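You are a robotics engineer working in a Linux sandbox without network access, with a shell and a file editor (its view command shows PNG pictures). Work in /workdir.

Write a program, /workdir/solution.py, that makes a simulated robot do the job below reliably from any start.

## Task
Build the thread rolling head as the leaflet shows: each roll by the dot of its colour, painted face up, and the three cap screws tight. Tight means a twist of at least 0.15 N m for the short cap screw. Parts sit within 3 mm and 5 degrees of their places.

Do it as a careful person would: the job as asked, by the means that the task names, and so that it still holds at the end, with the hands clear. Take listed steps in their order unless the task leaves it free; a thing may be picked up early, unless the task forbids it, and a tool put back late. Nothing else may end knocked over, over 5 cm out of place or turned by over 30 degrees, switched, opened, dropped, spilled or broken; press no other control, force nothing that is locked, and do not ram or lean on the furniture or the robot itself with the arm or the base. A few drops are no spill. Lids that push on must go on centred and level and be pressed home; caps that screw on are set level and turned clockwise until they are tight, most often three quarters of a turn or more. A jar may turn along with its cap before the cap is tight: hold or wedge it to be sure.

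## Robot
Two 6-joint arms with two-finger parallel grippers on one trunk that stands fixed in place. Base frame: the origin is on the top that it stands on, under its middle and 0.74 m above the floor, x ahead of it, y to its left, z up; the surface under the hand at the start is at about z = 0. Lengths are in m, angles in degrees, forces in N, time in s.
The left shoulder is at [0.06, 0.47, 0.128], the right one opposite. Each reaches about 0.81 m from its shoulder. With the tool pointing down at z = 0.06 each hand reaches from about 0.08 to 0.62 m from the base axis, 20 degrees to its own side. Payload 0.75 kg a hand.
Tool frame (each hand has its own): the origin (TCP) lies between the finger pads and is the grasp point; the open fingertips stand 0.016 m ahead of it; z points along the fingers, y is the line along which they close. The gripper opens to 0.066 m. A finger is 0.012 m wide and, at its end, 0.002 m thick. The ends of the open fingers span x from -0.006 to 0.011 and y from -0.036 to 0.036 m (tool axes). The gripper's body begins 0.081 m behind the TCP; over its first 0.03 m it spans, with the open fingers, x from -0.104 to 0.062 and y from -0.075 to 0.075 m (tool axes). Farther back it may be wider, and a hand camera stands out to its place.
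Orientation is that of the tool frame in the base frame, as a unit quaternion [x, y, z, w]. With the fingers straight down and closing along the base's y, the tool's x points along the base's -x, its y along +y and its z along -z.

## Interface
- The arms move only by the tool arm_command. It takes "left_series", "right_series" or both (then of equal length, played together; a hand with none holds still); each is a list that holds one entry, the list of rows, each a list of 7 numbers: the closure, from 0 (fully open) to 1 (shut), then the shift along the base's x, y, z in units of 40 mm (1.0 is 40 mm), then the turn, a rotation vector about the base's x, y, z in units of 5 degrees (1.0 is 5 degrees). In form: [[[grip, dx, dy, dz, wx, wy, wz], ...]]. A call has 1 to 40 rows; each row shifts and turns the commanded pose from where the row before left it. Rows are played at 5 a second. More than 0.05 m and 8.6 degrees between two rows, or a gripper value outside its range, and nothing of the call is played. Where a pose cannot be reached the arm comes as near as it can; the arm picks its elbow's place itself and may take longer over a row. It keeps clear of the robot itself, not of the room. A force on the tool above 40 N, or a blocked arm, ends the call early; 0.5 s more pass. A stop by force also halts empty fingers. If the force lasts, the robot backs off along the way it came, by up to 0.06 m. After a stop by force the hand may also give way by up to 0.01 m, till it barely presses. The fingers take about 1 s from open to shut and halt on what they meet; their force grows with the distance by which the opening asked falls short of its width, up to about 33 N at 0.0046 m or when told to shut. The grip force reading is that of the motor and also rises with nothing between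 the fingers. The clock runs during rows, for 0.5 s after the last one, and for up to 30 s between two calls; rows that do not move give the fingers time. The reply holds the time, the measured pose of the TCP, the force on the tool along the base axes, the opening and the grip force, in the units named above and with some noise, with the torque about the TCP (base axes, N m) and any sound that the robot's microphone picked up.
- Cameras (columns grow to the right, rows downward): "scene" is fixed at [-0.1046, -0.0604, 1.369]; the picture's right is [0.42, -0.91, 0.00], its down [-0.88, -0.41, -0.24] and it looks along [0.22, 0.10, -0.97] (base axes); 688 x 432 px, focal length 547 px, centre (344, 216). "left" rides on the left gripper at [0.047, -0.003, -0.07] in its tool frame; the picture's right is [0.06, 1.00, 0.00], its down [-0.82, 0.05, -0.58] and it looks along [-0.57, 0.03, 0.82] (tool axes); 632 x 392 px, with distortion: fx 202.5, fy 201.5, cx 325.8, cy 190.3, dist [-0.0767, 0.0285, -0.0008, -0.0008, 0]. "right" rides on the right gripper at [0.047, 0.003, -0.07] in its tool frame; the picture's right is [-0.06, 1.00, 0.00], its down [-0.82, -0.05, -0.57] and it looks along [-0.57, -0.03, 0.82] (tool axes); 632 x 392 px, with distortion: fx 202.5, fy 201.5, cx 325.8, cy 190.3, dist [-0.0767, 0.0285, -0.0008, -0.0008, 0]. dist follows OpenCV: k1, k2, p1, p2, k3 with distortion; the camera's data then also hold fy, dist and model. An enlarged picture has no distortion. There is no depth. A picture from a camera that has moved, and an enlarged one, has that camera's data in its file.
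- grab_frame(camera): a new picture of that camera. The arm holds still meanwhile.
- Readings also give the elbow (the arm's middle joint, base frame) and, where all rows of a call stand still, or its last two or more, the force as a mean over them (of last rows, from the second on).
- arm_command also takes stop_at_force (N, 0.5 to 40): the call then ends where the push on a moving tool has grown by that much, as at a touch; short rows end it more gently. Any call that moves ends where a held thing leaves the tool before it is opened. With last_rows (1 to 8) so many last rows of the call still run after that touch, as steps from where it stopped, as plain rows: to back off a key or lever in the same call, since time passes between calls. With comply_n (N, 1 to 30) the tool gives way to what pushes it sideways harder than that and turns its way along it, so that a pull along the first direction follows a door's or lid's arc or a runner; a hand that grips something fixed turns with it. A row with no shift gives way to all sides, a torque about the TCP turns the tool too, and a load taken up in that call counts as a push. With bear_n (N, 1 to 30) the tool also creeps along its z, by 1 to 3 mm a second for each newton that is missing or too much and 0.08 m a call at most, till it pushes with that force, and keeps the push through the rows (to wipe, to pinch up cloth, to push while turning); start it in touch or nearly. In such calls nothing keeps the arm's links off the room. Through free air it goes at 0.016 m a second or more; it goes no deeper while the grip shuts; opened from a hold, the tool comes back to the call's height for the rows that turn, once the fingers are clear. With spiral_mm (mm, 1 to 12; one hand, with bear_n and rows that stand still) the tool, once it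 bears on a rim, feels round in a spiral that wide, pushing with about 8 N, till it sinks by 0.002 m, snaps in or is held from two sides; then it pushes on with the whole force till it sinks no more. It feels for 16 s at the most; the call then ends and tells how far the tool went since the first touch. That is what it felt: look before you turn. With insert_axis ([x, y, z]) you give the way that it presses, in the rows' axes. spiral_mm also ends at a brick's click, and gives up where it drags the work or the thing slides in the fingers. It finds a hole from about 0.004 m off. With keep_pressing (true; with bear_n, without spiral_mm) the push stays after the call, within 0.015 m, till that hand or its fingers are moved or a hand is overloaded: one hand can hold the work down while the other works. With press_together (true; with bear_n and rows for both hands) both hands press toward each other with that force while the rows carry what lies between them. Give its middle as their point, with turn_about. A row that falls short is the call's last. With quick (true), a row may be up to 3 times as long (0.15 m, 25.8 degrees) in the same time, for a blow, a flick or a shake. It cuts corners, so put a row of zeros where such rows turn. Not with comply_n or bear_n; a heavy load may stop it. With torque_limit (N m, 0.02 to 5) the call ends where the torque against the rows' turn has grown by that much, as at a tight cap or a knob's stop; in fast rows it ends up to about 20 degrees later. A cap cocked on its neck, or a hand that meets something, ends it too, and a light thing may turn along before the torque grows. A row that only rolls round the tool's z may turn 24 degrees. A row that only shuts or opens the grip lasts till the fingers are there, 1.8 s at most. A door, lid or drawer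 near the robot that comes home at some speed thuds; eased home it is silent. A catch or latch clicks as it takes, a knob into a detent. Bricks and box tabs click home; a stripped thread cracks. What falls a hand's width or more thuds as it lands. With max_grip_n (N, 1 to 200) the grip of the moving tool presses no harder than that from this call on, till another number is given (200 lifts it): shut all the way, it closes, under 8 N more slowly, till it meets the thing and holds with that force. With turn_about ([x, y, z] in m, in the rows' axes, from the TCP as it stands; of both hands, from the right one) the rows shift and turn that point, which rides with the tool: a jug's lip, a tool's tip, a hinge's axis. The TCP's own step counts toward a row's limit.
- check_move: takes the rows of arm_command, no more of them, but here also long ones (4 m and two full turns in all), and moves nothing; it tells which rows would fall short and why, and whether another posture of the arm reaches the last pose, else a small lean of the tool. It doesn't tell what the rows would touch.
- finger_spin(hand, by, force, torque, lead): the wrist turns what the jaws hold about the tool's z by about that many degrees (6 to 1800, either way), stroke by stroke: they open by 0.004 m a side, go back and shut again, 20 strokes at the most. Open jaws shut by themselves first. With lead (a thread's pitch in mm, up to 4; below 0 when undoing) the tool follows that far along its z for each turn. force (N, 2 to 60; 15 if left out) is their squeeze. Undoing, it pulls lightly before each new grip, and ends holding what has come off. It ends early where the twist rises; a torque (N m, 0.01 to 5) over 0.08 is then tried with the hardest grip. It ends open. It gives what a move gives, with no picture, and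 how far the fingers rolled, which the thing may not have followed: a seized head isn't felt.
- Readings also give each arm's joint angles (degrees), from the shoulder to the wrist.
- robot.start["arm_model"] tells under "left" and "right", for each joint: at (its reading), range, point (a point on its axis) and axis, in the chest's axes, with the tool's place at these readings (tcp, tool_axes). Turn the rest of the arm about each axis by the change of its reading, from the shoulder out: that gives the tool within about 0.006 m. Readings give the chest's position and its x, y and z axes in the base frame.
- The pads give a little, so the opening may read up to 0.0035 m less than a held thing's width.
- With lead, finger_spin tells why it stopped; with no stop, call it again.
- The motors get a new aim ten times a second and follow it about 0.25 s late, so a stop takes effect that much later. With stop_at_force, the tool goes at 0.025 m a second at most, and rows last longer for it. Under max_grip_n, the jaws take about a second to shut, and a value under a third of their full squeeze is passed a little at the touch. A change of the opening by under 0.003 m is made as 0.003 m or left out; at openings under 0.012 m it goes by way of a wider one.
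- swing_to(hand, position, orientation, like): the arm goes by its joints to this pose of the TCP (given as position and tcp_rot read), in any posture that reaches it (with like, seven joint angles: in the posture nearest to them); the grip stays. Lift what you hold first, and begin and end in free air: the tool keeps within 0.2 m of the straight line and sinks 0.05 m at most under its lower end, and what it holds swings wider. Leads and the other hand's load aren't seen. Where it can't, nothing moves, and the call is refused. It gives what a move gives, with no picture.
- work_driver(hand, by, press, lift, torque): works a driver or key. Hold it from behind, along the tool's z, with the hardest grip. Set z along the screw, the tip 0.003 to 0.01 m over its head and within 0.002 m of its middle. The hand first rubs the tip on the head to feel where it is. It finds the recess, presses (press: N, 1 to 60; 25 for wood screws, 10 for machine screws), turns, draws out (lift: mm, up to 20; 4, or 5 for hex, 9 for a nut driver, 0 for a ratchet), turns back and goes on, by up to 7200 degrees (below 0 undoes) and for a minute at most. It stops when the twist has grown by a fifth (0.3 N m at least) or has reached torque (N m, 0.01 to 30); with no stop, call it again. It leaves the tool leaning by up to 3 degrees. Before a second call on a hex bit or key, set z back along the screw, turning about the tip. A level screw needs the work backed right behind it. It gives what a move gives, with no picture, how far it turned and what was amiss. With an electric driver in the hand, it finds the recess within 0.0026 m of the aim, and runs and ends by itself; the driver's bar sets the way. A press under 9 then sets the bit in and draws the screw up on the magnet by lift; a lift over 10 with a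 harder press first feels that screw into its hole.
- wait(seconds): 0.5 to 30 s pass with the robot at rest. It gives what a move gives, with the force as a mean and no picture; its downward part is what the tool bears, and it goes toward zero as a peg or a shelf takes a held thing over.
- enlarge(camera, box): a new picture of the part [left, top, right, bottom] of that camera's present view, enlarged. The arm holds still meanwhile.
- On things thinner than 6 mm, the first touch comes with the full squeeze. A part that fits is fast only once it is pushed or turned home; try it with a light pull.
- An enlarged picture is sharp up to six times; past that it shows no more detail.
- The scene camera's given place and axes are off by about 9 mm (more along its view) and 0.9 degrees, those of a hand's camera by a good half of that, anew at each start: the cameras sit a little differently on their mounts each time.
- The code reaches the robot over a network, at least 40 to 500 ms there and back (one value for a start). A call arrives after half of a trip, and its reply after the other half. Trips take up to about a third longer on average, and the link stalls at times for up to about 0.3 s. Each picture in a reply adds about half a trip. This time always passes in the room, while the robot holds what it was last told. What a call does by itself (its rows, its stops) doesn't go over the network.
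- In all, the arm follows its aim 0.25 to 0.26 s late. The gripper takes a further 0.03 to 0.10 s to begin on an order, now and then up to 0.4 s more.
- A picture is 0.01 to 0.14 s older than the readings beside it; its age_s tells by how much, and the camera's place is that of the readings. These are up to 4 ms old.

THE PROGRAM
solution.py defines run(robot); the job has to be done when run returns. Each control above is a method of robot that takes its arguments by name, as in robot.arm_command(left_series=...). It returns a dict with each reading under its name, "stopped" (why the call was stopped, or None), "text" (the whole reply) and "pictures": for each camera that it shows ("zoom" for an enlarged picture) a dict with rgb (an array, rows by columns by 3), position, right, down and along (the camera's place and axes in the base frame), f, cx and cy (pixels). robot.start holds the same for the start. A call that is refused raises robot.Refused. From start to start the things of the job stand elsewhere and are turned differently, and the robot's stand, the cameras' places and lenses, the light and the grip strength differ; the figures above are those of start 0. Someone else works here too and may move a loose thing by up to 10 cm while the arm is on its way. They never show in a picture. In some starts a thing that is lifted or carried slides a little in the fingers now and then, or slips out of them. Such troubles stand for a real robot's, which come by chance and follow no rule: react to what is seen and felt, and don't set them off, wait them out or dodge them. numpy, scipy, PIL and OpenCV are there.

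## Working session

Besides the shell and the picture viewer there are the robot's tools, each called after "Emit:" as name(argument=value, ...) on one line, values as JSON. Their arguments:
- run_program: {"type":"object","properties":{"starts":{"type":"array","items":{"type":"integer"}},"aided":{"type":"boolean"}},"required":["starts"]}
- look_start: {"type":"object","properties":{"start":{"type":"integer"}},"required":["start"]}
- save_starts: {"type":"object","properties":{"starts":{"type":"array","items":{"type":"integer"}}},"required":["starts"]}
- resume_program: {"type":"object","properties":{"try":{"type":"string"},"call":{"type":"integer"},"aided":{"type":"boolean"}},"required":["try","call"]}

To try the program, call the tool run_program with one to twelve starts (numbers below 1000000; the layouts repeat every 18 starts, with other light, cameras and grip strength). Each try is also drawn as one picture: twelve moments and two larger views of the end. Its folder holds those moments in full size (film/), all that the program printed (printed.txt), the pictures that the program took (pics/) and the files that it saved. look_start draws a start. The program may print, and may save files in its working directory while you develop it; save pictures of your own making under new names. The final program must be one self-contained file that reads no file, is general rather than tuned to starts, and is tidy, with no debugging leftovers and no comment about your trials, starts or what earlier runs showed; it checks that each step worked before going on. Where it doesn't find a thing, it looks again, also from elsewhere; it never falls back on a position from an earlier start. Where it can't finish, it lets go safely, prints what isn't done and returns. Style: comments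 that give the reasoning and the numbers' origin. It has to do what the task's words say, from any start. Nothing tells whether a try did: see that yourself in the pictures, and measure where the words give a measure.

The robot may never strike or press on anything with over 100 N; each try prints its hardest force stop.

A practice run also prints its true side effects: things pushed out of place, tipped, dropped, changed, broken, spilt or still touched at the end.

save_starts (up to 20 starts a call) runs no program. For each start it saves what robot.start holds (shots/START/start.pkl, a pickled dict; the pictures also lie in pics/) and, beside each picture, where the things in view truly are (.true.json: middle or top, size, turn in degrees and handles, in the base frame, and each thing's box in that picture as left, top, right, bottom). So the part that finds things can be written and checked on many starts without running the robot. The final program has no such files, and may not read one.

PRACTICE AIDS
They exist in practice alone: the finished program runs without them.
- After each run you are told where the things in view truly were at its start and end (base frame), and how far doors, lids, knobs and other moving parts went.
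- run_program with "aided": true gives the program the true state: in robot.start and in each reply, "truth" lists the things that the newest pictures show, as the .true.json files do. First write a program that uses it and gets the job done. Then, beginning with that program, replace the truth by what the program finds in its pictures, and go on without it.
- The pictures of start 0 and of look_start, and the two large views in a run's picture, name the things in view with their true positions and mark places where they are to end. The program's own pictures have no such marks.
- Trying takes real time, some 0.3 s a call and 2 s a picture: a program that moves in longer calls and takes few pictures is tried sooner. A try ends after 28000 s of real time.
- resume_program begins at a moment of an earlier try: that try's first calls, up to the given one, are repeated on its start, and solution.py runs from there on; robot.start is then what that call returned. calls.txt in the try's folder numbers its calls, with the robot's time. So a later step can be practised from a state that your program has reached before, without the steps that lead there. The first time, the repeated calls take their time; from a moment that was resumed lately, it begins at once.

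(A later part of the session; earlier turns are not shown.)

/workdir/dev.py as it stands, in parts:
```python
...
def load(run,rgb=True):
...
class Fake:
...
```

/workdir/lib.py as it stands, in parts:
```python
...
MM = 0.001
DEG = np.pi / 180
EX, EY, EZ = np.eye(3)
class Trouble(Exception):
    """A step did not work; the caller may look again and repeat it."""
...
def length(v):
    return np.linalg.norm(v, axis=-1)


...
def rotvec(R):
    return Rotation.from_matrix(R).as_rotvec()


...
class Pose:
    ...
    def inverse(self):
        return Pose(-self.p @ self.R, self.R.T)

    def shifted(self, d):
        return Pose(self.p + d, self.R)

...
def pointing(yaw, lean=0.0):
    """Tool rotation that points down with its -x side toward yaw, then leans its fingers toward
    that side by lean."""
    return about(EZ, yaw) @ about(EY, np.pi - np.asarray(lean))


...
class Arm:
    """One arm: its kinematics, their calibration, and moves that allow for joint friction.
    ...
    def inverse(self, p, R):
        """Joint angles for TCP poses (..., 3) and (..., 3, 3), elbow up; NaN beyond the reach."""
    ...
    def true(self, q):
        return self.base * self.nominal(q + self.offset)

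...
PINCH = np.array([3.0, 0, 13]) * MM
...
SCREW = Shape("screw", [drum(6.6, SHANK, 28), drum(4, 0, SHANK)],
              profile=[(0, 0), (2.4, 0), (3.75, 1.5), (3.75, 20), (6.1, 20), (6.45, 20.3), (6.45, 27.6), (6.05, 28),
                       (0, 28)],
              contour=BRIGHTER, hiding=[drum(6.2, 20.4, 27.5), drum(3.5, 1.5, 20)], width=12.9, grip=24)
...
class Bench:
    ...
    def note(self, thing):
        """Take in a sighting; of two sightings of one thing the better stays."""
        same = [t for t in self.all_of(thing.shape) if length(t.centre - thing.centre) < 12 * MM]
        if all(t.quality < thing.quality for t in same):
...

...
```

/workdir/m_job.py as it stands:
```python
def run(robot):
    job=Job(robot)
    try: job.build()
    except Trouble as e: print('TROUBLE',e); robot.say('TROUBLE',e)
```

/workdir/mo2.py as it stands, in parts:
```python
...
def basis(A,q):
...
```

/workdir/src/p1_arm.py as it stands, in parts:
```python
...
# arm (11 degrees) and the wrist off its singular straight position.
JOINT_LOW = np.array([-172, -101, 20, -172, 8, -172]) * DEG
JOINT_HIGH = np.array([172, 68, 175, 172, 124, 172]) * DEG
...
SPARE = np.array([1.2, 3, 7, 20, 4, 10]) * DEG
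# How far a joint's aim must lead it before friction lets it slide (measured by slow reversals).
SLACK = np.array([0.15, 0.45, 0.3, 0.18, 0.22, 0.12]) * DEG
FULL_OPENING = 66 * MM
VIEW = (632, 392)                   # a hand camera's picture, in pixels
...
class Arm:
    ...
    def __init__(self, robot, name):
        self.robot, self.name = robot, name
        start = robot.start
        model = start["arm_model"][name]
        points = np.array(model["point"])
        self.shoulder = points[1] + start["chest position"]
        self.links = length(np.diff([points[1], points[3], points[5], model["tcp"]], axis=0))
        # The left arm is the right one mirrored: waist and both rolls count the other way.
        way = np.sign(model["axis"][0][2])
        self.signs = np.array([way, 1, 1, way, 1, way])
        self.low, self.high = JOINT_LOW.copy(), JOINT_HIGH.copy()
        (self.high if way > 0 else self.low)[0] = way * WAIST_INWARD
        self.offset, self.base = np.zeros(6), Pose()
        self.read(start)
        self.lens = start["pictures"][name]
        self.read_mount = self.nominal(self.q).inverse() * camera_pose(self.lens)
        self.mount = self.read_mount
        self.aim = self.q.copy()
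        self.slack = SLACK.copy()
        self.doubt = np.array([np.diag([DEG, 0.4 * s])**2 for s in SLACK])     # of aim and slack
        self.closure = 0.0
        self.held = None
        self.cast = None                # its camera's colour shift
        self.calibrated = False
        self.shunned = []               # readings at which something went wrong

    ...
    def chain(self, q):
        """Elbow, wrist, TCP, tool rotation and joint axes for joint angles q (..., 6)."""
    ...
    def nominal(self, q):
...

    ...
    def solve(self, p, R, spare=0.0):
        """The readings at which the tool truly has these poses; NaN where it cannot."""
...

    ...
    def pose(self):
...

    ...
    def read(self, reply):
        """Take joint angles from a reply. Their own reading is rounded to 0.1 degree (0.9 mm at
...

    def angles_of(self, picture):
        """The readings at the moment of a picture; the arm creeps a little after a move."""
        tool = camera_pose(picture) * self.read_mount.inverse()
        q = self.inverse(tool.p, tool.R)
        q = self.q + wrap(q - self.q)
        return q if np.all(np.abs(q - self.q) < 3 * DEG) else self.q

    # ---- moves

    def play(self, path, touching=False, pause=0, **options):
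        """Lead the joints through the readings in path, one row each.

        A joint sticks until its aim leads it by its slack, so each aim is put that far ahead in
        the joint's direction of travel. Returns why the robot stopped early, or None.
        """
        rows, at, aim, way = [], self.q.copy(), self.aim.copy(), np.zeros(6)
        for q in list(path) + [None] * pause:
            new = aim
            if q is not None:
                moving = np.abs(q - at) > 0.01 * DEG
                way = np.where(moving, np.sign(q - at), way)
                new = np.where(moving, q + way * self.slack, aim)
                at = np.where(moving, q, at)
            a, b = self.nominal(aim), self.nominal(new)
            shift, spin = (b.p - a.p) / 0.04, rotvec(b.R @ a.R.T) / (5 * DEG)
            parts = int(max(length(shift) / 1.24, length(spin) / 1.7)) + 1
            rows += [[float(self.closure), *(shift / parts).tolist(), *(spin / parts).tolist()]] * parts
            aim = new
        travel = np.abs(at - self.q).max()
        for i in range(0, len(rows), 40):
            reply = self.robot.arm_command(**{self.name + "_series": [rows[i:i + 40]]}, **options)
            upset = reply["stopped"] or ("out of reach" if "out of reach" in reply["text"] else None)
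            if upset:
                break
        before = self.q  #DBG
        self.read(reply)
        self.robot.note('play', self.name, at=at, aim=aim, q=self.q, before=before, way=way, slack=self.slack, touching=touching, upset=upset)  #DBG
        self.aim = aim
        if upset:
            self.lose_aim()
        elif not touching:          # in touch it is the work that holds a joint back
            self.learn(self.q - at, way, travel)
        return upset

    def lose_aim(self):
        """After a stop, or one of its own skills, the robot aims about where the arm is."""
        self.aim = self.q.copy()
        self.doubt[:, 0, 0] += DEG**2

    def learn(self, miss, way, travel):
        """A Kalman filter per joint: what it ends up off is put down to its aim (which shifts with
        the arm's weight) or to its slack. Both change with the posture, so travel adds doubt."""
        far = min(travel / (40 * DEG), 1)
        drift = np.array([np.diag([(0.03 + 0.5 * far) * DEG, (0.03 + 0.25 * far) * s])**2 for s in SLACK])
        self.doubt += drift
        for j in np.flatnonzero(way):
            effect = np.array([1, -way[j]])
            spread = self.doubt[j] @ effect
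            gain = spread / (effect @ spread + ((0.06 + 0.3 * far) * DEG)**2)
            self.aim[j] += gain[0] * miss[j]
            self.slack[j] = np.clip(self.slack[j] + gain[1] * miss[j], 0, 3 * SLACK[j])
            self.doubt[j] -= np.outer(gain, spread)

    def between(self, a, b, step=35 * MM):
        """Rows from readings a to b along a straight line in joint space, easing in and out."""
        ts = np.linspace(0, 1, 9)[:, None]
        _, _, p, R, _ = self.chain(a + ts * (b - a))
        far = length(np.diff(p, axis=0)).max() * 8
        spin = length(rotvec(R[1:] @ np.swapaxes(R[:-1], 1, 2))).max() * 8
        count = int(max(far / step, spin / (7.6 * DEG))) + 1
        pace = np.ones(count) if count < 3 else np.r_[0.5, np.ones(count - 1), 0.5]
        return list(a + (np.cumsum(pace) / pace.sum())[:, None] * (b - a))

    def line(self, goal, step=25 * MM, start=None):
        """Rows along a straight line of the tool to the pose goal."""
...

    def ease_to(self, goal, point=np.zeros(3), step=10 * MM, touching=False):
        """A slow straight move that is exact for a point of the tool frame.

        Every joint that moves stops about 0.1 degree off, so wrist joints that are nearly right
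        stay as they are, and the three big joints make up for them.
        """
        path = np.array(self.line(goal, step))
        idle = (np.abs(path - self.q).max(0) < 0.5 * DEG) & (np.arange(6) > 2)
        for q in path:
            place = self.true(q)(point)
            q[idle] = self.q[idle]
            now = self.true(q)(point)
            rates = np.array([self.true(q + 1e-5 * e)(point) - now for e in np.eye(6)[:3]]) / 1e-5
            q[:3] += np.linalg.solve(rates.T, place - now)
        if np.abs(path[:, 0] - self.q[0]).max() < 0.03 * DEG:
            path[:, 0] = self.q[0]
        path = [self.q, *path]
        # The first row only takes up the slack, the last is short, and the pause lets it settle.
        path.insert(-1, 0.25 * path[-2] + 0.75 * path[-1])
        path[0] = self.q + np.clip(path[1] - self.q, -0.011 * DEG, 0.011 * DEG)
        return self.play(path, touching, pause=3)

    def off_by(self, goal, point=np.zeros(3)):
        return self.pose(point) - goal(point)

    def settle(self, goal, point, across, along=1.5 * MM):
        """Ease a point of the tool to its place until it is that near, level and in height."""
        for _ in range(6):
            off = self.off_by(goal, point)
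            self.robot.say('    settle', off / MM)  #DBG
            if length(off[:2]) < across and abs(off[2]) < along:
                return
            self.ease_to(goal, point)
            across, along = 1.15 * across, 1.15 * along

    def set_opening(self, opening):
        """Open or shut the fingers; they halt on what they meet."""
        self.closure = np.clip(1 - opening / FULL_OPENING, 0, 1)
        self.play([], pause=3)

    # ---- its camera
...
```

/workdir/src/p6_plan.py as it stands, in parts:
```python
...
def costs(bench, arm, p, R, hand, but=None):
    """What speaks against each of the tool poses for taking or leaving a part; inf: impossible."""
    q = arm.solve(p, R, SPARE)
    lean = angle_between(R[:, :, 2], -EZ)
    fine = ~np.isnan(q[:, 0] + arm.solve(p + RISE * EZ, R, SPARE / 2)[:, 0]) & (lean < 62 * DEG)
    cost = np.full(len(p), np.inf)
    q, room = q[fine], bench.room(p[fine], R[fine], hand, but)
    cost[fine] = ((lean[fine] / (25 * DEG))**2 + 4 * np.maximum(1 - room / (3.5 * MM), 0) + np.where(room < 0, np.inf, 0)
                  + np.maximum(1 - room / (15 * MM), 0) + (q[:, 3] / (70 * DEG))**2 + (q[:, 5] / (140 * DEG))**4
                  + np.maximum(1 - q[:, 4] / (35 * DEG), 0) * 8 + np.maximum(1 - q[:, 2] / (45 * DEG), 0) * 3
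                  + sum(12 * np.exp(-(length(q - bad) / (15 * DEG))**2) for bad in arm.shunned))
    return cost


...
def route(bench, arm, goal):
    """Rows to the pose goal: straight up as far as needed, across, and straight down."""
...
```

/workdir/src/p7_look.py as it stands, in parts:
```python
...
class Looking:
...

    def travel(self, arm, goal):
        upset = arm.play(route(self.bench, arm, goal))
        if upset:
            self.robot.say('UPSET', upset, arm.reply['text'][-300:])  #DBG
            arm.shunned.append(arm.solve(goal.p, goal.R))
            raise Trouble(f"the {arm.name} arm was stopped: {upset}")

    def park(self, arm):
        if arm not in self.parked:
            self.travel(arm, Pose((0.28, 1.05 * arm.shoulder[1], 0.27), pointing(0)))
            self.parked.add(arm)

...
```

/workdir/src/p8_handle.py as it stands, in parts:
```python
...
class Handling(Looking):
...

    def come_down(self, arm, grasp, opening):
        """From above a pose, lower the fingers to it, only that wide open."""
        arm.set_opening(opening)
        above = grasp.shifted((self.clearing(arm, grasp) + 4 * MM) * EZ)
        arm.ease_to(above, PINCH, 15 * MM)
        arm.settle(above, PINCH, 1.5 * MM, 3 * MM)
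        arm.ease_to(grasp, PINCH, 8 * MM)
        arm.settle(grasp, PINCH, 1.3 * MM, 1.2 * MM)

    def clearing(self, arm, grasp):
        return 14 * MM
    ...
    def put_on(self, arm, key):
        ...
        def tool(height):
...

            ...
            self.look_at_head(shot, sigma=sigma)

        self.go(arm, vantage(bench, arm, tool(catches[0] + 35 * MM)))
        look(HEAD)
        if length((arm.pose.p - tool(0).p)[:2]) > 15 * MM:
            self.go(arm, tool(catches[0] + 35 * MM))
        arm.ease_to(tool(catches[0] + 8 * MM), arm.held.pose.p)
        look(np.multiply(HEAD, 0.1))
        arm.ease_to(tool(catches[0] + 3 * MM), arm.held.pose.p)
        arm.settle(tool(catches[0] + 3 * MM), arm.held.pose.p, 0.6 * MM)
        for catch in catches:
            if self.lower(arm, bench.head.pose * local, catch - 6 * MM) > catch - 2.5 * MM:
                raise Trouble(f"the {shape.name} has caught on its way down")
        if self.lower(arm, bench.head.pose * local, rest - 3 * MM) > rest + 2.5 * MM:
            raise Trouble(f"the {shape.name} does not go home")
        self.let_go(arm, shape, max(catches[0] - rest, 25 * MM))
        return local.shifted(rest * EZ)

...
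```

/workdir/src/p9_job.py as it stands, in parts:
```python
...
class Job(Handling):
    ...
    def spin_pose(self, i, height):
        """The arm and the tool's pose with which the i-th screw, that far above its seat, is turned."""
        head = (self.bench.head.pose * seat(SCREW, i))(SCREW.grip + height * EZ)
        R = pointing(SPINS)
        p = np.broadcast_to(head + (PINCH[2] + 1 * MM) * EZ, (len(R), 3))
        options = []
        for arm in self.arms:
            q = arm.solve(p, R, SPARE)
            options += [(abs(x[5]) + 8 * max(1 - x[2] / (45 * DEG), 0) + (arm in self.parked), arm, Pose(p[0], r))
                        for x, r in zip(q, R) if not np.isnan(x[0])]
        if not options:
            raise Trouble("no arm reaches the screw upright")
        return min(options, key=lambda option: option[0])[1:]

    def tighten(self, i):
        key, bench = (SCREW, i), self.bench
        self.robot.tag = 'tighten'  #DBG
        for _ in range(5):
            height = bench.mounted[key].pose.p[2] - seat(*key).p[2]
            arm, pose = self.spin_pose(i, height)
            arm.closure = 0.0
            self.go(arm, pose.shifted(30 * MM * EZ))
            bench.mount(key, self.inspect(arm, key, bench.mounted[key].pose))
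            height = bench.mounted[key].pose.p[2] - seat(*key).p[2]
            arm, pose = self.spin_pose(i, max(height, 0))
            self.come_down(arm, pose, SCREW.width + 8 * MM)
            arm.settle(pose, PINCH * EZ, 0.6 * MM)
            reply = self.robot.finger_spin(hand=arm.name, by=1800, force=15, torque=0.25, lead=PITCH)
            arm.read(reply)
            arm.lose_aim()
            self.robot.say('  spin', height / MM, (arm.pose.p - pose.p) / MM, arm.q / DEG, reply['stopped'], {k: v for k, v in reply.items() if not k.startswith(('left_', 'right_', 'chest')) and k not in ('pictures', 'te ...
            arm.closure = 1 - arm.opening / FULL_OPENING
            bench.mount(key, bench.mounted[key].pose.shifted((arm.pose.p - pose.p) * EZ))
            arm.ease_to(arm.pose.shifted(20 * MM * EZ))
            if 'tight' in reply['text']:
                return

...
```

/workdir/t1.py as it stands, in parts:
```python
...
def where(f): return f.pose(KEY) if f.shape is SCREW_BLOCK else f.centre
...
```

```bash
cd /workdir && python3 mo2.py runs/012_start0 runs/012_start9 2>&1 | grep -v '^[235] ' ; python3 - <<'E'
from viz import *
lg,notes,ps=load('runs/012_start0',False)
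for i,(n,kw,r,tag) in enumerate(lg):
    if r.get('stopped') or 'out of reach' in r.get('text',''):
        print(i,n,r['stopped'],[l for l in r['text'].split('\n') if not l.startswith(('right_','chest'))]); break
A=Arm(Fake(lg),'left'); print(A.links,A.shoulder)
for r in (.44,.48,.5,.52,.54,.56):
    print(r,[[round(float(A.inverse(A.shoulder*[1,1,0]+[r,0,z],pointing(0,l*DEG))[2]/DEG),0) for l in (0,10,20,30)] for z in (.07,.1,.13,.17)])
import pickle
for k in range(18):
    try: s=pickle.load(open(f'shots/{k}/start.pkl','rb'))
    except Exception as e: print(e); continue
    import json,glob
    T={}
    for f in glob.glob(f'shots/{k}/*.true.json')+glob.glob(f'shots/{k}/pics/*.true.json'):
        j=json.load(open(f))
        for t in (j if isinstance(j,list) else j.get('things',[])):
            if 'body' in t['name']: T=t
    F=Fake([(0,0,s)]); L,R=Arm(F,'left'),Arm(F,'right')
    c=np.array(T['centre']) if T else np.zeros(3)
    print(k,L.shoulder.round(3),R.shoulder.round(3),c,'dist',round(length((c-L.shoulder)[:2]),3),round(length((c-R.shoulder)[:2]),3))
E
```

```text
runs/012_start0 51 off [-0.99  2.17  9.82] [-1.14 -0.69  0.03] to down [-0.85 -0.62  0.28] sag [2.96 0.64 3.52 2.27] 
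 slack [0.02 0.69 0.71 0.20 0.36 0.08] [ 0.24  0.07 -2.01] fast extra [-0.01 -0.00  0.28 -0.08 -0.06  0.08]
  slow [0.09 0.19 0.33 0.05 0.37 0.15] [10 13 17  7 14  6]
  fast [0.19 0.16 0.32 0.11 0.19 0.20] [18 18 22 18 21 22]
runs/012_start9 89 off [ 0.15  0.32 10.34] [-1.21 -0.55 -0.05] to down [-0.92 -0.43  0.30] sag [2.46 2.98 2.43 3.25] 
 slack [0.27 0.09 0.36 0.14 0.11 0.09] [-0.41  1.80 -0.04] fast extra [-0.07 -0.00  0.20 -0.00  0.07  0.14]
  slow [0.08 0.14 0.20 0.20 0.25 0.15] [14 34 35 11 25  9]
  fast [0.16 0.14 0.20 0.15 0.17 0.24] [26 29 29 21 29 28]
118 arm_command None ['time_s: 215.7', 'left_position: [0.1966, 0.411, 0.0436]', 'left_tcp_rot: [0.379, 0.925, 0.018, -0.006]', 'left_ft_force: [0.2, -0.2, 2.1]', 'left_torque: [0.04, 0.07, -0.02]', 'left_gripper_width: 0.0361', 'left_finger_force: 0.1', 'left_joint angles: [26.0, -28.5, 0.0, 154.6, -2.4, 54.7, -17.1]', 'left_elbow: [-0.0209, 0.5102, 0.42]', "left hand out of reach, approached as far as the arm can: row 2 (row 2: the arm would meet the robot's body; short by 0.004 m and 0.0 degrees)", "left joints allow a turn about the tool's z of: [0.0, -50.0]"]
[0.30584782 0.30000102 0.19972964] [0.06   0.4699 0.1281]
0.44 [[92.0, 101.0, 110.0, 119.0], [89.0, 98.0, 108.0, 116.0], [85.0, 95.0, 104.0, 113.0], [79.0, 89.0, 99.0, 108.0]]
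0.48 [[80.0, 91.0, 100.0, 109.0], [77.0, 88.0, 98.0, 107.0], [73.0, 84.0, 94.0, 104.0], [66.0, 78.0, 89.0, 99.0]]
0.5 [[73.0, 85.0, 95.0, 105.0], [70.0, 82.0, 92.0, 102.0], [66.0, 78.0, 89.0, 99.0], [58.0, 72.0, 84.0, 94.0]]
0.52 [[66.0, 78.0, 90.0, 99.0], [62.0, 75.0, 87.0, 97.0], [57.0, 71.0, 83.0, 94.0], [49.0, 65.0, 78.0, 89.0]]
0.54 [[57.0, 72.0, 84.0, 94.0], [53.0, 68.0, 81.0, 92.0], [47.0, 64.0, 77.0, 88.0], [36.0, 57.0, 71.0, 83.0]]
0.56 [[46.0, 64.0, 77.0, 88.0], [41.0, 60.0, 74.0, 86.0], [33.0, 55.0, 70.0, 83.0], [nan, 47.0, 64.0, 77.0]]
0 [0.06  0.47  0.128] [ 0.06  -0.47   0.128] [0.316 0.064 0.035] dist 0.48 0.592
1 [0.06  0.47  0.128] [ 0.06  -0.47   0.128] [0.201 0.254 0.035] dist 0.258 0.737
2 [0.06  0.47  0.128] [ 0.06  -0.47   0.128] [0.176 0.084 0.035] dist 0.403 0.566
3 [0.06  0.47  0.128] [ 0.06  -0.47   0.128] [0.156 0.161 0.035] dist 0.324 0.638
4 [0.06  0.47  0.128] [ 0.06  -0.47   0.128] [0.22  0.111 0.035] dist 0.393 0.603
5 [0.06  0.47  0.128] [ 0.06  -0.47   0.128] [0.161 0.07  0.035] dist 0.413 0.549
6 [0.06  0.47  0.128] [ 0.06  -0.47   0.128] [0.292 0.064 0.035] dist 0.468 0.582
7 [0.06  0.47  0.128] [ 0.06  -0.47   0.128] [0.139 0.272 0.035] dist 0.213 0.746
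8 [0.06  0.47  0.128] [ 0.06  -0.47   0.128] [0.375 0.054 0.035] dist 0.522 0.611
9 [0.06  0.47  0.128] [ 0.06  -0.47   0.128] [ 0.261 -0.01   0.035] dist 0.52 0.502
10 [0.06  0.47  0.128] [ 0.06  -0.47   0.128] [0.256 0.09  0.035] dist 0.428 0.593
11 [0.06  0.47  0.128] [ 0.06  -0.47   0.128] [0.152 0.111 0.035] dist 0.371 0.588
12 [0.06  0.47  0.128] [ 0.06  -0.47   0.128] [0.265 0.076 0.035] dist 0.444 0.583
13 [0.06  0.47  0.128] [ 0.06  -0.47   0.128] [0.244 0.086 0.035] dist 0.426 0.586
14 [0.06  0.47  0.128] [ 0.06  -0.47   0.128] [0.266 0.051 0.035] dist 0.467 0.56
15 [0.06  0.47  0.128] [ 0.06  -0.47   0.128] [0.213 0.103 0.035] dist 0.398 0.593
16 [0.06  0.47  0.128] [ 0.06  -0.47   0.128] [0.253 0.061 0.035] dist 0.452 0.565
17 [0.06  0.47  0.128] [ 0.06  -0.47   0.128] [0.265 0.064 0.035] dist 0.455 0.572
```

```bash
cd /workdir
python3 - <<'E'
import re
s=open('src/p1_arm.py').read()
s=s.replace('''JOINT_LOW = np.array([-172, -101, 20, -172, 8, -172]) * DEG''','''JOINT_LOW = np.array([-172, -101, 28, -172, 8, -172]) * DEG''')
s=s.replace('''# How far a joint's aim must lead it before friction lets it slide (measured by slow reversals).
SLACK = np.array([0.15, 0.45, 0.3, 0.18, 0.22, 0.12]) * DEG
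''','')
s=s.replace('''        self.aim = self.q.copy()
        self.slack = SLACK.copy()
        self.doubt = np.array([np.diag([DEG, 0.4 * s])**2 for s in SLACK])     # of aim and slack
''','''        self.lose_aim()
''')
a=s.index('    # ---- moves'); b=s.index('    def between(')
s=s[:a]+'''    # ---- moves

    def give(self, q):
        """How far each joint sags under the arm's weight, and its slack: how far its aim must lead
        it before friction lets it slide. Both grow with the levers of the links beyond the joint
        (in m); the factors are fitted to commanded and read angles of slow moves."""
        elbow, wrist, tcp, _, axes = self.chain(q)
        upper, fore, hand = (axes @ np.cross(EZ, link) for link in np.diff([self.shoulder, elbow, wrist, tcp], axis=0))
        on_elbow = 0.75 * fore[2] + 0.3 * hand[2]
        on_shoulder = upper[1] + on_elbow
        sag = np.array([0, 2.6 * on_shoulder, 3 * on_elbow, 3 * hand[3], 3 * hand[4], 0])
        slack = np.array([0.15, 0.1 + 1.7 * abs(on_shoulder), 0.36, 0.15, 0.17, 0.09])
        return sag * DEG, slack * DEG

    def lose_aim(self):
        """Where the robot's aim is not known, it is the one at which the arm would rest so."""
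        self.aim = self.q - self.give(self.q)[0]

    def play(self, path, touching=False, pause=0, **options):
        """Lead the joints through the readings in path, one row each.

        Each joint is aimed against its sag, and ahead by its slack in its direction of travel.
        What it still ends up off is put down to its aim, unless the tool may be touching something.
        """
        rows, at, aim, way = [], self.q.copy(), self.aim, np.zeros(6)
        for q in list(path) + [None] * pause:
            new = aim
            if q is not None:
                moving = np.abs(q - at) > 0.01 * DEG
                way, at = np.where(moving, np.sign(q - at), way), np.where(moving, q, at)
                sag, slack = self.give(at)
                new = at - sag + way * slack
            a, b = self.nominal(aim), self.nominal(new)
            shift, spin = (b.p - a.p) / 0.04, rotvec(b.R @ a.R.T) / (5 * DEG)
            parts = int(max(length(shift) / 1.24, length(spin) / 1.7)) + 1
            rows += [[float(self.closure), *(shift / parts).tolist(), *(spin / parts).tolist()]] * parts
            aim = new
        before = self.q  #DBG
        for i in range(0, len(rows), 40):
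            self.read(self.robot.arm_command(**{self.name + "_series": [rows[i:i + 40]]}, **options))
            if self.reply["stopped"] or "out of reach" in self.reply["text"]:
                self.robot.say('UPSET', self.reply['stopped'], [l for l in self.reply['text'].split('\\n') if 'reach' in l], self.q / DEG, at / DEG)  #DBG
                self.lose_aim()
                self.shunned.append(at)
                raise Trouble(f"the {self.name} arm was stopped: {self.reply['stopped'] or 'out of reach'}")
        self.robot.note('play', self.name, at=at, aim=aim, q=self.q, before=before, way=way, touching=touching)  #DBG
        self.aim = aim + (0 if touching else 0.8) * np.abs(way) * (self.q - at)

'''+s[b:]
a=s.index('    def ease_to('); b=s.index('    def set_opening(')
s=s[:a]+'''    def ease_to(self, goal, point=np.zeros(3), step=10 * MM, touching=False):
        """A slow straight move that is exact for a point of the tool frame.

        Every joint that moves stops about 0.1 degree off, so the waist and the wrist's joints stay
        as they are if they are nearly right; shoulder and elbow make up for the wrist.
        """
        path = np.array(self.line(goal, step))
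        idle = (np.abs(path - self.q).max(0) < 0.5 * DEG) & (np.arange(6) > 2)
        for q in path:
            place = self.true(q)(point)
            q[idle] = self.q[idle]
            now = self.true(q)(point)
            rates = np.array([self.true(q + 1e-5 * e)(point) - now for e in np.eye(6)[:3]]) / 1e-5
            q[:3] += np.linalg.solve(rates.T, place - now)
        if np.abs(path[:, 0] - self.q[0]).max() * length((goal(point) - self.shoulder)[:2]) < 0.6 * MM:
            path[:, 0] = self.q[0]
        path = [self.q, *path]
        # The first row only takes up the slack, the last is short, and the pause lets it settle.
        path.insert(-1, 0.25 * path[-2] + 0.75 * path[-1])
        path[0] = self.q + np.clip(path[1] - self.q, -0.011 * DEG, 0.011 * DEG)
        self.play(path, touching, pause=3)

    def off_by(self, goal, point=np.zeros(3)):
        return self.pose(point) - goal(point)

    def settle(self, goal, point, across):
        """Bring a point of the tool down to its place in free air, that exactly.

        The same short approach is repeated till it ends near enough. Each joint then comes from
        the same side every time, so its slack drops out, and it is set to go on downward.
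        """
        end, above = self.line(goal, 1)[-1], self.line(goal.shifted(7 * MM * EZ), 1)[-1]
        run = np.where(end < above, -1, 1) * np.maximum(np.abs(end - above), 0.3 * DEG)
        for _ in range(6):
            self.play([end - share * run for share in (1, 1, 0.95, 0.55, 0.15, 0)], pause=3)
            off = self.off_by(goal, point)
            self.robot.say('    settle', off / MM)  #DBG
            if length(off[:2]) < across and abs(off[2]) < 1.5 * MM:
                break
            across *= 1.15

'''+s[b:]
open('src/p1_arm.py','w').write(s)

s=open('src/p7_look.py').read()
a=s.index('    def travel('); b=s.index('    def park(')
s=s[:a]+'''    def travel(self, arm, goal):
        arm.play(route(self.bench, arm, goal))

'''+s[b:]
open('src/p7_look.py','w').write(s)

s=open('src/p8_handle.py').read()
s=s.replace('''        arm.ease_to(above, PINCH, 15 * MM)
        arm.settle(above, PINCH, 1.5 * MM, 3 * MM)
        arm.ease_to(grasp, PINCH, 8 * MM)
        arm.settle(grasp, PINCH, 1.3 * MM, 1.2 * MM)
''','''        arm.ease_to(above, PINCH, 15 * MM)
        if length(arm.off_by(above, PINCH)) > across:
            arm.settle(above, PINCH, across)
        arm.ease_to(grasp, PINCH, 8 * MM)
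        self.robot.say('    down', arm.off_by(grasp, PINCH) / MM, arm.q / DEG)  #DBG
''').replace('def come_down(self, arm, grasp, opening):','def come_down(self, arm, grasp, opening, across=1.2 * MM):')
s=s.replace('''        arm.ease_to(tool(catches[0] + 3 * MM), arm.held.pose.p)
''','')
open('src/p8_handle.py','w').write(s)
s=open('src/p9_job.py').read()
s=s.replace('''            self.come_down(arm, pose, SCREW.width + 8 * MM)
            arm.settle(pose, PINCH * EZ, 0.6 * MM)
''','''            self.come_down(arm, pose, SCREW.width + 8 * MM, 0.6 * MM)
''').replace('8 * max(1 - x[2] / (45 * DEG), 0)','8 * max(1 - x[2] / (65 * DEG), 0)')
open('src/p9_job.py','w').write(s)
s=open('src/p6_plan.py').read()
s=s.replace('''np.maximum(1 - q[:, 2] / (45 * DEG), 0) * 3
''','''(np.maximum(70 * DEG - q[:, 2], 0) / (12 * DEG))**2
                  + (np.maximum(q[:, 2] - 140 * DEG, 0) / (6 * DEG))**2
''')
open('src/p6_plan.py','w').write(s)
E
./build.sh m_job.py && python3 - <<'E'
from viz import *
from mo2 import basis
lg,notes,ps=load('runs/012_start0',False); A=Arm(Fake(lg),'left')
q=np.array([-30,20,70,10,80,5])*DEG; b=basis(A,q); G3=.75*b['f']+.3*b['t']; G2=b['u']+G3
print(np.array(A.give(q))/DEG, 2.6*G2,3*G3,3*b['t4'],3*b['t5'])
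print((A.nominal(A.aim).p-A.nominal(A.q).p)/MM, rotvec(A.nominal(A.aim).R@A.nominal(A.q).R.T)/DEG)
E
python3 off.py runs/010_start{0,3,5,8,9}
```

```text
[[ 0.00  1.03  0.71 -0.10  0.10  0.00]
 [ 0.15  0.77  0.36  0.15  0.17  0.09]] 1.0252961127663818 0.7062167070612426 -0.10246734131168256 0.10246734131168264
[-0.76  1.03 11.82] [-1.35 -1.00  0.00]
runs/010_start0 spin2 l 0.8 0° (0.6s) | spin0 l 1.2 7° (0.4s) | spin1 l 2.1 15° (0.1s) | ring0 l 7.5 0° (2.3s) | ring2 l 7.5 0° (1.3s) | ring1 l 11.4 15° (0.3s) | red 0 r 2.3 15° (0.2s) | blue1 l 2.8 15° (0.6s) | yell2 r 8.2 23° (0.2s) | plat0 l 3.7 0° (0.2s) | scre2 r 3.4 7° (1.0s) | scre0 r 7.8 23° (0.4s) | scre1 r 11.8 45° (0.1s)
runs/010_start3 spin2 l 0.8 0° (0.6s) | spin1 l 1.1 0° (0.3s) | spin0 l 1.3 8° (0.1s) | ring2 l 7.5 0° (1.5s) | ring1 l 7.6 0° (0.8s) | ring0 l 9.5 7° (0.2s) | red 0 l 15.1 38° (0.1s) | blue1 l 1.5 7° (0.3s) | yell2 l 7.4 30° (0.2s) | plat0 l 3.7 0° (0.1s) | scre1 l 6.8 23° (0.4s) | scre0 l 11.1 60° (0.1s) | scre2 l inf -1° (0.0s)
runs/010_start5 spin0 l 0.8 0° (0.6s) | spin2 l 1.4 7° (0.5s) | spin1 l 1.5 7° (0.2s) | ring0 l 7.8 7° (1.4s) | ring2 r 8.4 15° (0.7s) | ring1 l 10.2 7° (0.2s) | red 0 r 2.9 15° (0.1s) | blue1 l 1.7 7° (0.3s) | yell2 r 6.5 15° (0.1s) | plat0 l 4.3 7° (0.1s) | scre2 l 10.1 52° (0.3s) | scre1 r 10.6 52° (0.1s) | scre0 l inf -1° (0.0s)
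runs/010_start8 spin1 l 0.9 0° (0.7s) | spin0 l 1.2 8° (0.5s) | spin2 l 1.5 8° (0.2s) | ring1 l 7.5 0° (2.0s) | ring0 l 7.8 7° (1.0s) | ring2 l 7.9 7° (0.3s) | red 0 l 2.2 15° (0.1s) | blue1 l 1.4 0° (0.3s) | yell2 r 5.3 22° (0.2s) | plat0 l 4.1 8° (0.1s) | scre2 l 10.4 45° (0.2s) | scre0 l inf -1° (0.1s) | scre1 l inf -1° (0.0s)
runs/010_start9 spin2 l 0.8 0° (0.8s) | spin0 l 1.1 0° (0.6s) | spin1 l 1.6 7° (0.2s) | ring2 l 7.6 0° (1.9s) | ring0 l 7.6 0° (0.8s) | ring1 l 9.7 7° (0.2s) | red 0 r 1.3 0° (0.2s) | blue1 r 2.2 15° (0.6s) | yell2 r 5.4 15° (0.2s) | plat0 l 9.9 30° (0.0s) | scre0 r 10.5 45° (0.3s) | scre1 l inf -1° (0.1s) | scre2 l inf -1° (0.1s)
```

Emit:
run_program(starts=[0,9,8,6], aided=true)

```text
start 0: the program ran to its end; ended at 576 s after 286 calls; force stops 0; side effects: rh screw0 is still touched; picture: runs/015_start0/film.png
truly, at the start (base frame, m): rolling head body middle [0.316, 0.064, 0.035], turned -87.0 degrees; roll spindle middle [0.425, 0.147, 0.036], turned -51.0 degrees; bronze thrust ring middle [0.194, 0.411, 0.004], turned -166.0 degrees; red thread roll middle [0.209, -0.097, 0.013], turned 80.0 degrees; roll spindle middle [0.452, 0.113, 0.036], turned -51.0 degrees; bronze thrust ring middle [0.491, 0.362, 0.004], turned -26.0 degrees; yellow thread roll middle [0.102, -0.143, 0.013], turned 123.0 degrees; roll spindle middle [0.48, 0.078, 0.036], turned -51.0 degrees; bronze thrust ring middle [0.33, 0.168, 0.004], turned 162.0 degrees; blue thread roll middle [0.329, -0.054, 0.013], turned 168.0 degrees; front plate middle [0.348, 0.453, 0.011], turned -18.0 degrees; short cap screw middle [0.412, -0.061, 0.019], turned -71.0 degrees; short cap screw middle [0.426, -0.103, 0.019], turned -71.0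 degrees; short cap screw middle [0.333, -0.179, 0.005], turned -47.0 degrees; yellow hex key middle [0.454, -0.186, 0.065], turned 19.0 degrees; spindle block middle [0.452, 0.113, 0.011], turned -51.0 degrees
truly, at the end (base frame, m): rolling head body middle [0.316, 0.064, 0.035], turned -87.0 degrees; roll spindle middle [0.328, 0.089, 0.052], turned -42.0 degrees; bronze thrust ring middle [0.332, 0.04, 0.038], turned 91.0 degrees; red thread roll middle [0.288, 0.062, 0.056], turned 111.0 degrees; roll spindle middle [0.288, 0.062, 0.052], turned -58.0 degrees; yellow thread roll middle [0.329, 0.089, 0.056], turned 66.0 degrees; roll spindle middle [0.332, 0.04, 0.052], turned -72.0 degrees; bronze thrust ring middle [0.328, 0.089, 0.038], turned 162.0 degrees; blue thread roll middle [0.332, 0.04, 0.056], turned -144.0 degrees; front plate middle [0.323, 0.064, 0.08], turned -86.0 degrees; short cap screw middle [0.297, 0.027, 0.091], turned -56.0 degrees; short cap screw middle [0.426, -0.103, 0.019], turned -71.0 degrees; short cap screw middle [0.333, -0.179, 0.005], turned -47.0 degrees; spindle block middle [0.452, 0.113, 0.011], turned -51.0 degrees; screw block middle [0.433, -0.124, 0.028], turned -71.0 degrees; yellow hex key middle [0.454, -0.186, 0.065], turned 19.0 degrees
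TROUBLE the screw has caught on its way down

start 9: the program ran to its end; ended at 240 s after 132 calls; force stops 0; side effects: rh ring0 is still touched; picture: runs/015_start9/film.png
truly, at the start (base frame, m): rolling head body middle [0.261, -0.01, 0.035], turned -81.0 degrees; roll spindle middle [0.403, 0.169, 0.036], turned -108.0 degrees; bronze thrust ring middle [0.269, 0.146, 0.004], turned -113.0 degrees; red thread roll middle [0.309, -0.315, 0.013], turned 10.0 degrees; roll spindle middle [0.39, 0.127, 0.036], turned -108.0 degrees; bronze thrust ring middle [0.401, 0.362, 0.004], turned -9.0 degrees; yellow thread roll middle [0.101, -0.27, 0.013], turned -14.0 degrees; roll spindle middle [0.376, 0.085, 0.036], turned -108.0 degrees; bronze thrust ring middle [0.237, 0.402, 0.004], turned 147.0 degrees; blue thread roll middle [0.154, 0.018, 0.013], turned -98.0 degrees; front plate middle [0.053, 0.312, 0.011], turned -86.0 degrees; short cap screw middle [0.202, -0.109, 0.005], turned -166.0 degrees; short cap screw middle [0.36, -0.121, 0.005], turned 149.0 degrees; short cap screw middle [0.314, -0.228, 0.005], turned -73.0 degrees; yellow hex key middle [0.423, -0.161, 0.065], turned 1.0 degrees; spindle block middle [0.39, 0.127, 0.011], turned -108.0 degrees
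truly, at the end (base frame, m): rolling head body middle [0.261, -0.01, 0.035], turned -81.0 degrees; roll spindle middle [0.278, -0.032, 0.052], turned -111.0 degrees; bronze thrust ring middle [0.269, 0.147, 0.033], turned -118.0 degrees; red thread roll middle [0.309, -0.315, 0.013], turned 10.0 degrees; roll spindle middle [0.233, -0.015, 0.052], turned -141.0 degrees; bronze thrust ring middle [0.401, 0.362, 0.004], turned -9.0 degrees; yellow thread roll middle [0.101, -0.27, 0.013], turned -14.0 degrees; roll spindle middle [0.271, 0.016, 0.052], turned -66.0 degrees; bronze thrust ring middle [0.237, 0.402, 0.004], turned 147.0 degrees; blue thread roll middle [0.154, 0.018, 0.013], turned -98.0 degrees; front plate middle [0.053, 0.312, 0.011], turned -86.0 degrees; short cap screw middle [0.202, -0.109, 0.005], turned -166.0 degrees; short cap screw middle [0.36, -0.121, 0.005], turned 149.0 degrees; short cap screw middle [0.314, -0.228, 0.005], turned -73.0 degrees; spindle block middle [0.39, 0.127, 0.011], turned -108.0 degrees; screw block middle [0.421, -0.095, 0.028], turned -89.0 degrees
TROUBLE the ring cannot be put on as it is held

start 8: the program ran to its end; ended at 360 s after 167 calls; force stops 0; side effects: rh ring0 is still touched; picture: runs/015_start8/film.png
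truly, at the start (base frame, m): rolling head body middle [0.375, 0.054, 0.035], turned 117.0 degrees; roll spindle middle [0.282, 0.311, 0.036], turned -74.0 degrees; bronze thrust ring middle [0.17, 0.026, 0.004], turned -39.0 degrees; red thread roll middle [0.142, -0.052, 0.013], turned 137.0 degrees; roll spindle middle [0.294, 0.268, 0.036], turned -74.0 degrees; bronze thrust ring middle [0.367, 0.278, 0.004], turned 151.0 degrees; yellow thread roll middle [0.278, -0.246, 0.013], turned 97.0 degrees; roll spindle middle [0.306, 0.226, 0.036], turned -74.0 degrees; bronze thrust ring middle [0.429, 0.236, 0.004], turned 63.0 degrees; blue thread roll middle [0.239, 0.0, 0.013], turned -63.0 degrees; front plate middle [0.446, 0.388, 0.011], turned -162.0 degrees; short cap screw middle [0.244, -0.078, 0.005], turned -128.0 degrees; short cap screw middle [0.293, -0.155, 0.005], turned 155.0 degrees; yellow hex key middle [0.37, -0.196, 0.065], turned 0.0 degrees; spindle block middle [0.294, 0.268, 0.011], turned -74.0 degrees; screw block middle [0.37, -0.13, 0.028], turned -90.0 degrees
truly, at the end (base frame, m): rolling head body middle [0.375, 0.054, 0.035], turned 117.0 degrees; roll spindle middle [0.351, 0.069, 0.052], turned -152.0 degrees; bronze thrust ring middle [0.169, 0.027, 0.033], turned -39.0 degrees; red thread roll middle [0.142, -0.052, 0.013], turned 137.0 degrees; roll spindle middle [0.4, 0.067, 0.052], turned -63.0 degrees; bronze thrust ring middle [0.4, 0.067, 0.038], turned 133.0 degrees; yellow thread roll middle [0.278, -0.246, 0.013], turned 97.0 degrees; roll spindle middle [0.374, 0.026, 0.052], turned -64.0 degrees; bronze thrust ring middle [0.351, 0.069, 0.038], turned 1.0 degrees; blue thread roll middle [0.239, 0.0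, 0.013], turned -63.0 degrees; front plate middle [0.446, 0.388, 0.011], turned -162.0 degrees; short cap screw middle [0.244, -0.078, 0.005], turned -128.0 degrees; short cap screw middle [0.462, -0.103, 0.005], turned 150.0 degrees; short cap screw middle [0.293, -0.155, 0.005], turned 155.0 degrees; screw block middle [0.37, -0.13, 0.028], turned -90.0 degrees; spindle block middle [0.294, 0.268, 0.011], turned -74.0 degrees
TROUBLE the ring cannot be put on as it is held

start 6: the program ran to its end; ended at 836 s after 337 calls; force stops 0; side effects: none; picture: runs/015_start6/film.png
truly, at the start (base frame, m): rolling head body middle [0.292, 0.064, 0.035], turned -99.0 degrees; roll spindle middle [0.313, 0.288, 0.036], turned -73.0 degrees; bronze thrust ring middle [0.458, 0.205, 0.004], turned 76.0 degrees; red thread roll middle [0.177, 0.017, 0.013], turned -100.0 degrees; roll spindle middle [0.326, 0.246, 0.036], turned -73.0 degrees; bronze thrust ring middle [0.155, 0.181, 0.004], turned -17.0 degrees; yellow thread roll middle [0.286, -0.134, 0.013], turned 1.0 degrees; roll spindle middle [0.338, 0.204, 0.036], turned -73.0 degrees; bronze thrust ring middle [0.215, 0.334, 0.004], turned -51.0 degrees; blue thread roll middle [0.264, -0.061, 0.013], turned -19.0 degrees; front plate middle [0.467, 0.382, 0.011], turned -70.0 degrees; short cap screw middle [0.427, -0.014, 0.005], turned -1.0 degrees; short cap screw middle [0.37, -0.108, 0.019], turned -90.0 degrees; short cap screw middle [0.535, -0.08, 0.005], turned -107.0 degrees; yellow hex key middle [0.37, -0.196, 0.065], turned 0.0 degrees; screw block middle [0.37, -0.13, 0.028], turned -90.0 degrees
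truly, at the end (base frame, m): rolling head body middle [0.292, 0.064, 0.035], turned -100.0 degrees; roll spindle middle [0.264, 0.07, 0.052], turned -133.0 degrees; bronze thrust ring middle [0.264, 0.069, 0.038], turned 51.0 degrees; red thread roll middle [0.264, 0.07, 0.056], turned -94.0 degrees; roll spindle middle [0.31, 0.086, 0.052], turned -85.0 degrees; yellow thread roll middle [0.31, 0.087, 0.056], turned -53.0 degrees; roll spindle middle [0.301, 0.039, 0.052], turned -54.0 degrees; bronze thrust ring middle [0.301, 0.038, 0.038], turned 3.0 degrees; blue thread roll middle [0.302, 0.039, 0.056], turned 32.0 degrees; front plate middle [0.287, 0.06, 0.08], turned 140.0 degrees; short cap screw middle [0.427, -0.014, 0.005], turned -1.0 degrees; short cap screw middle [0.263, 0.03, 0.074], turned -74.0 degrees; short cap screw middle [0.535, -0.08, 0.005], turned -107.0 degrees; screw block middle [0.37, -0.13, 0.028], turned -90.0 degrees; yellow hex key middle [0.37, -0.196, 0.065], turned 0.0 degrees; spindle block middle [0.326, 0.246, 0.011], turned -73.0 degrees
TROUBLE the head is not where it was
```

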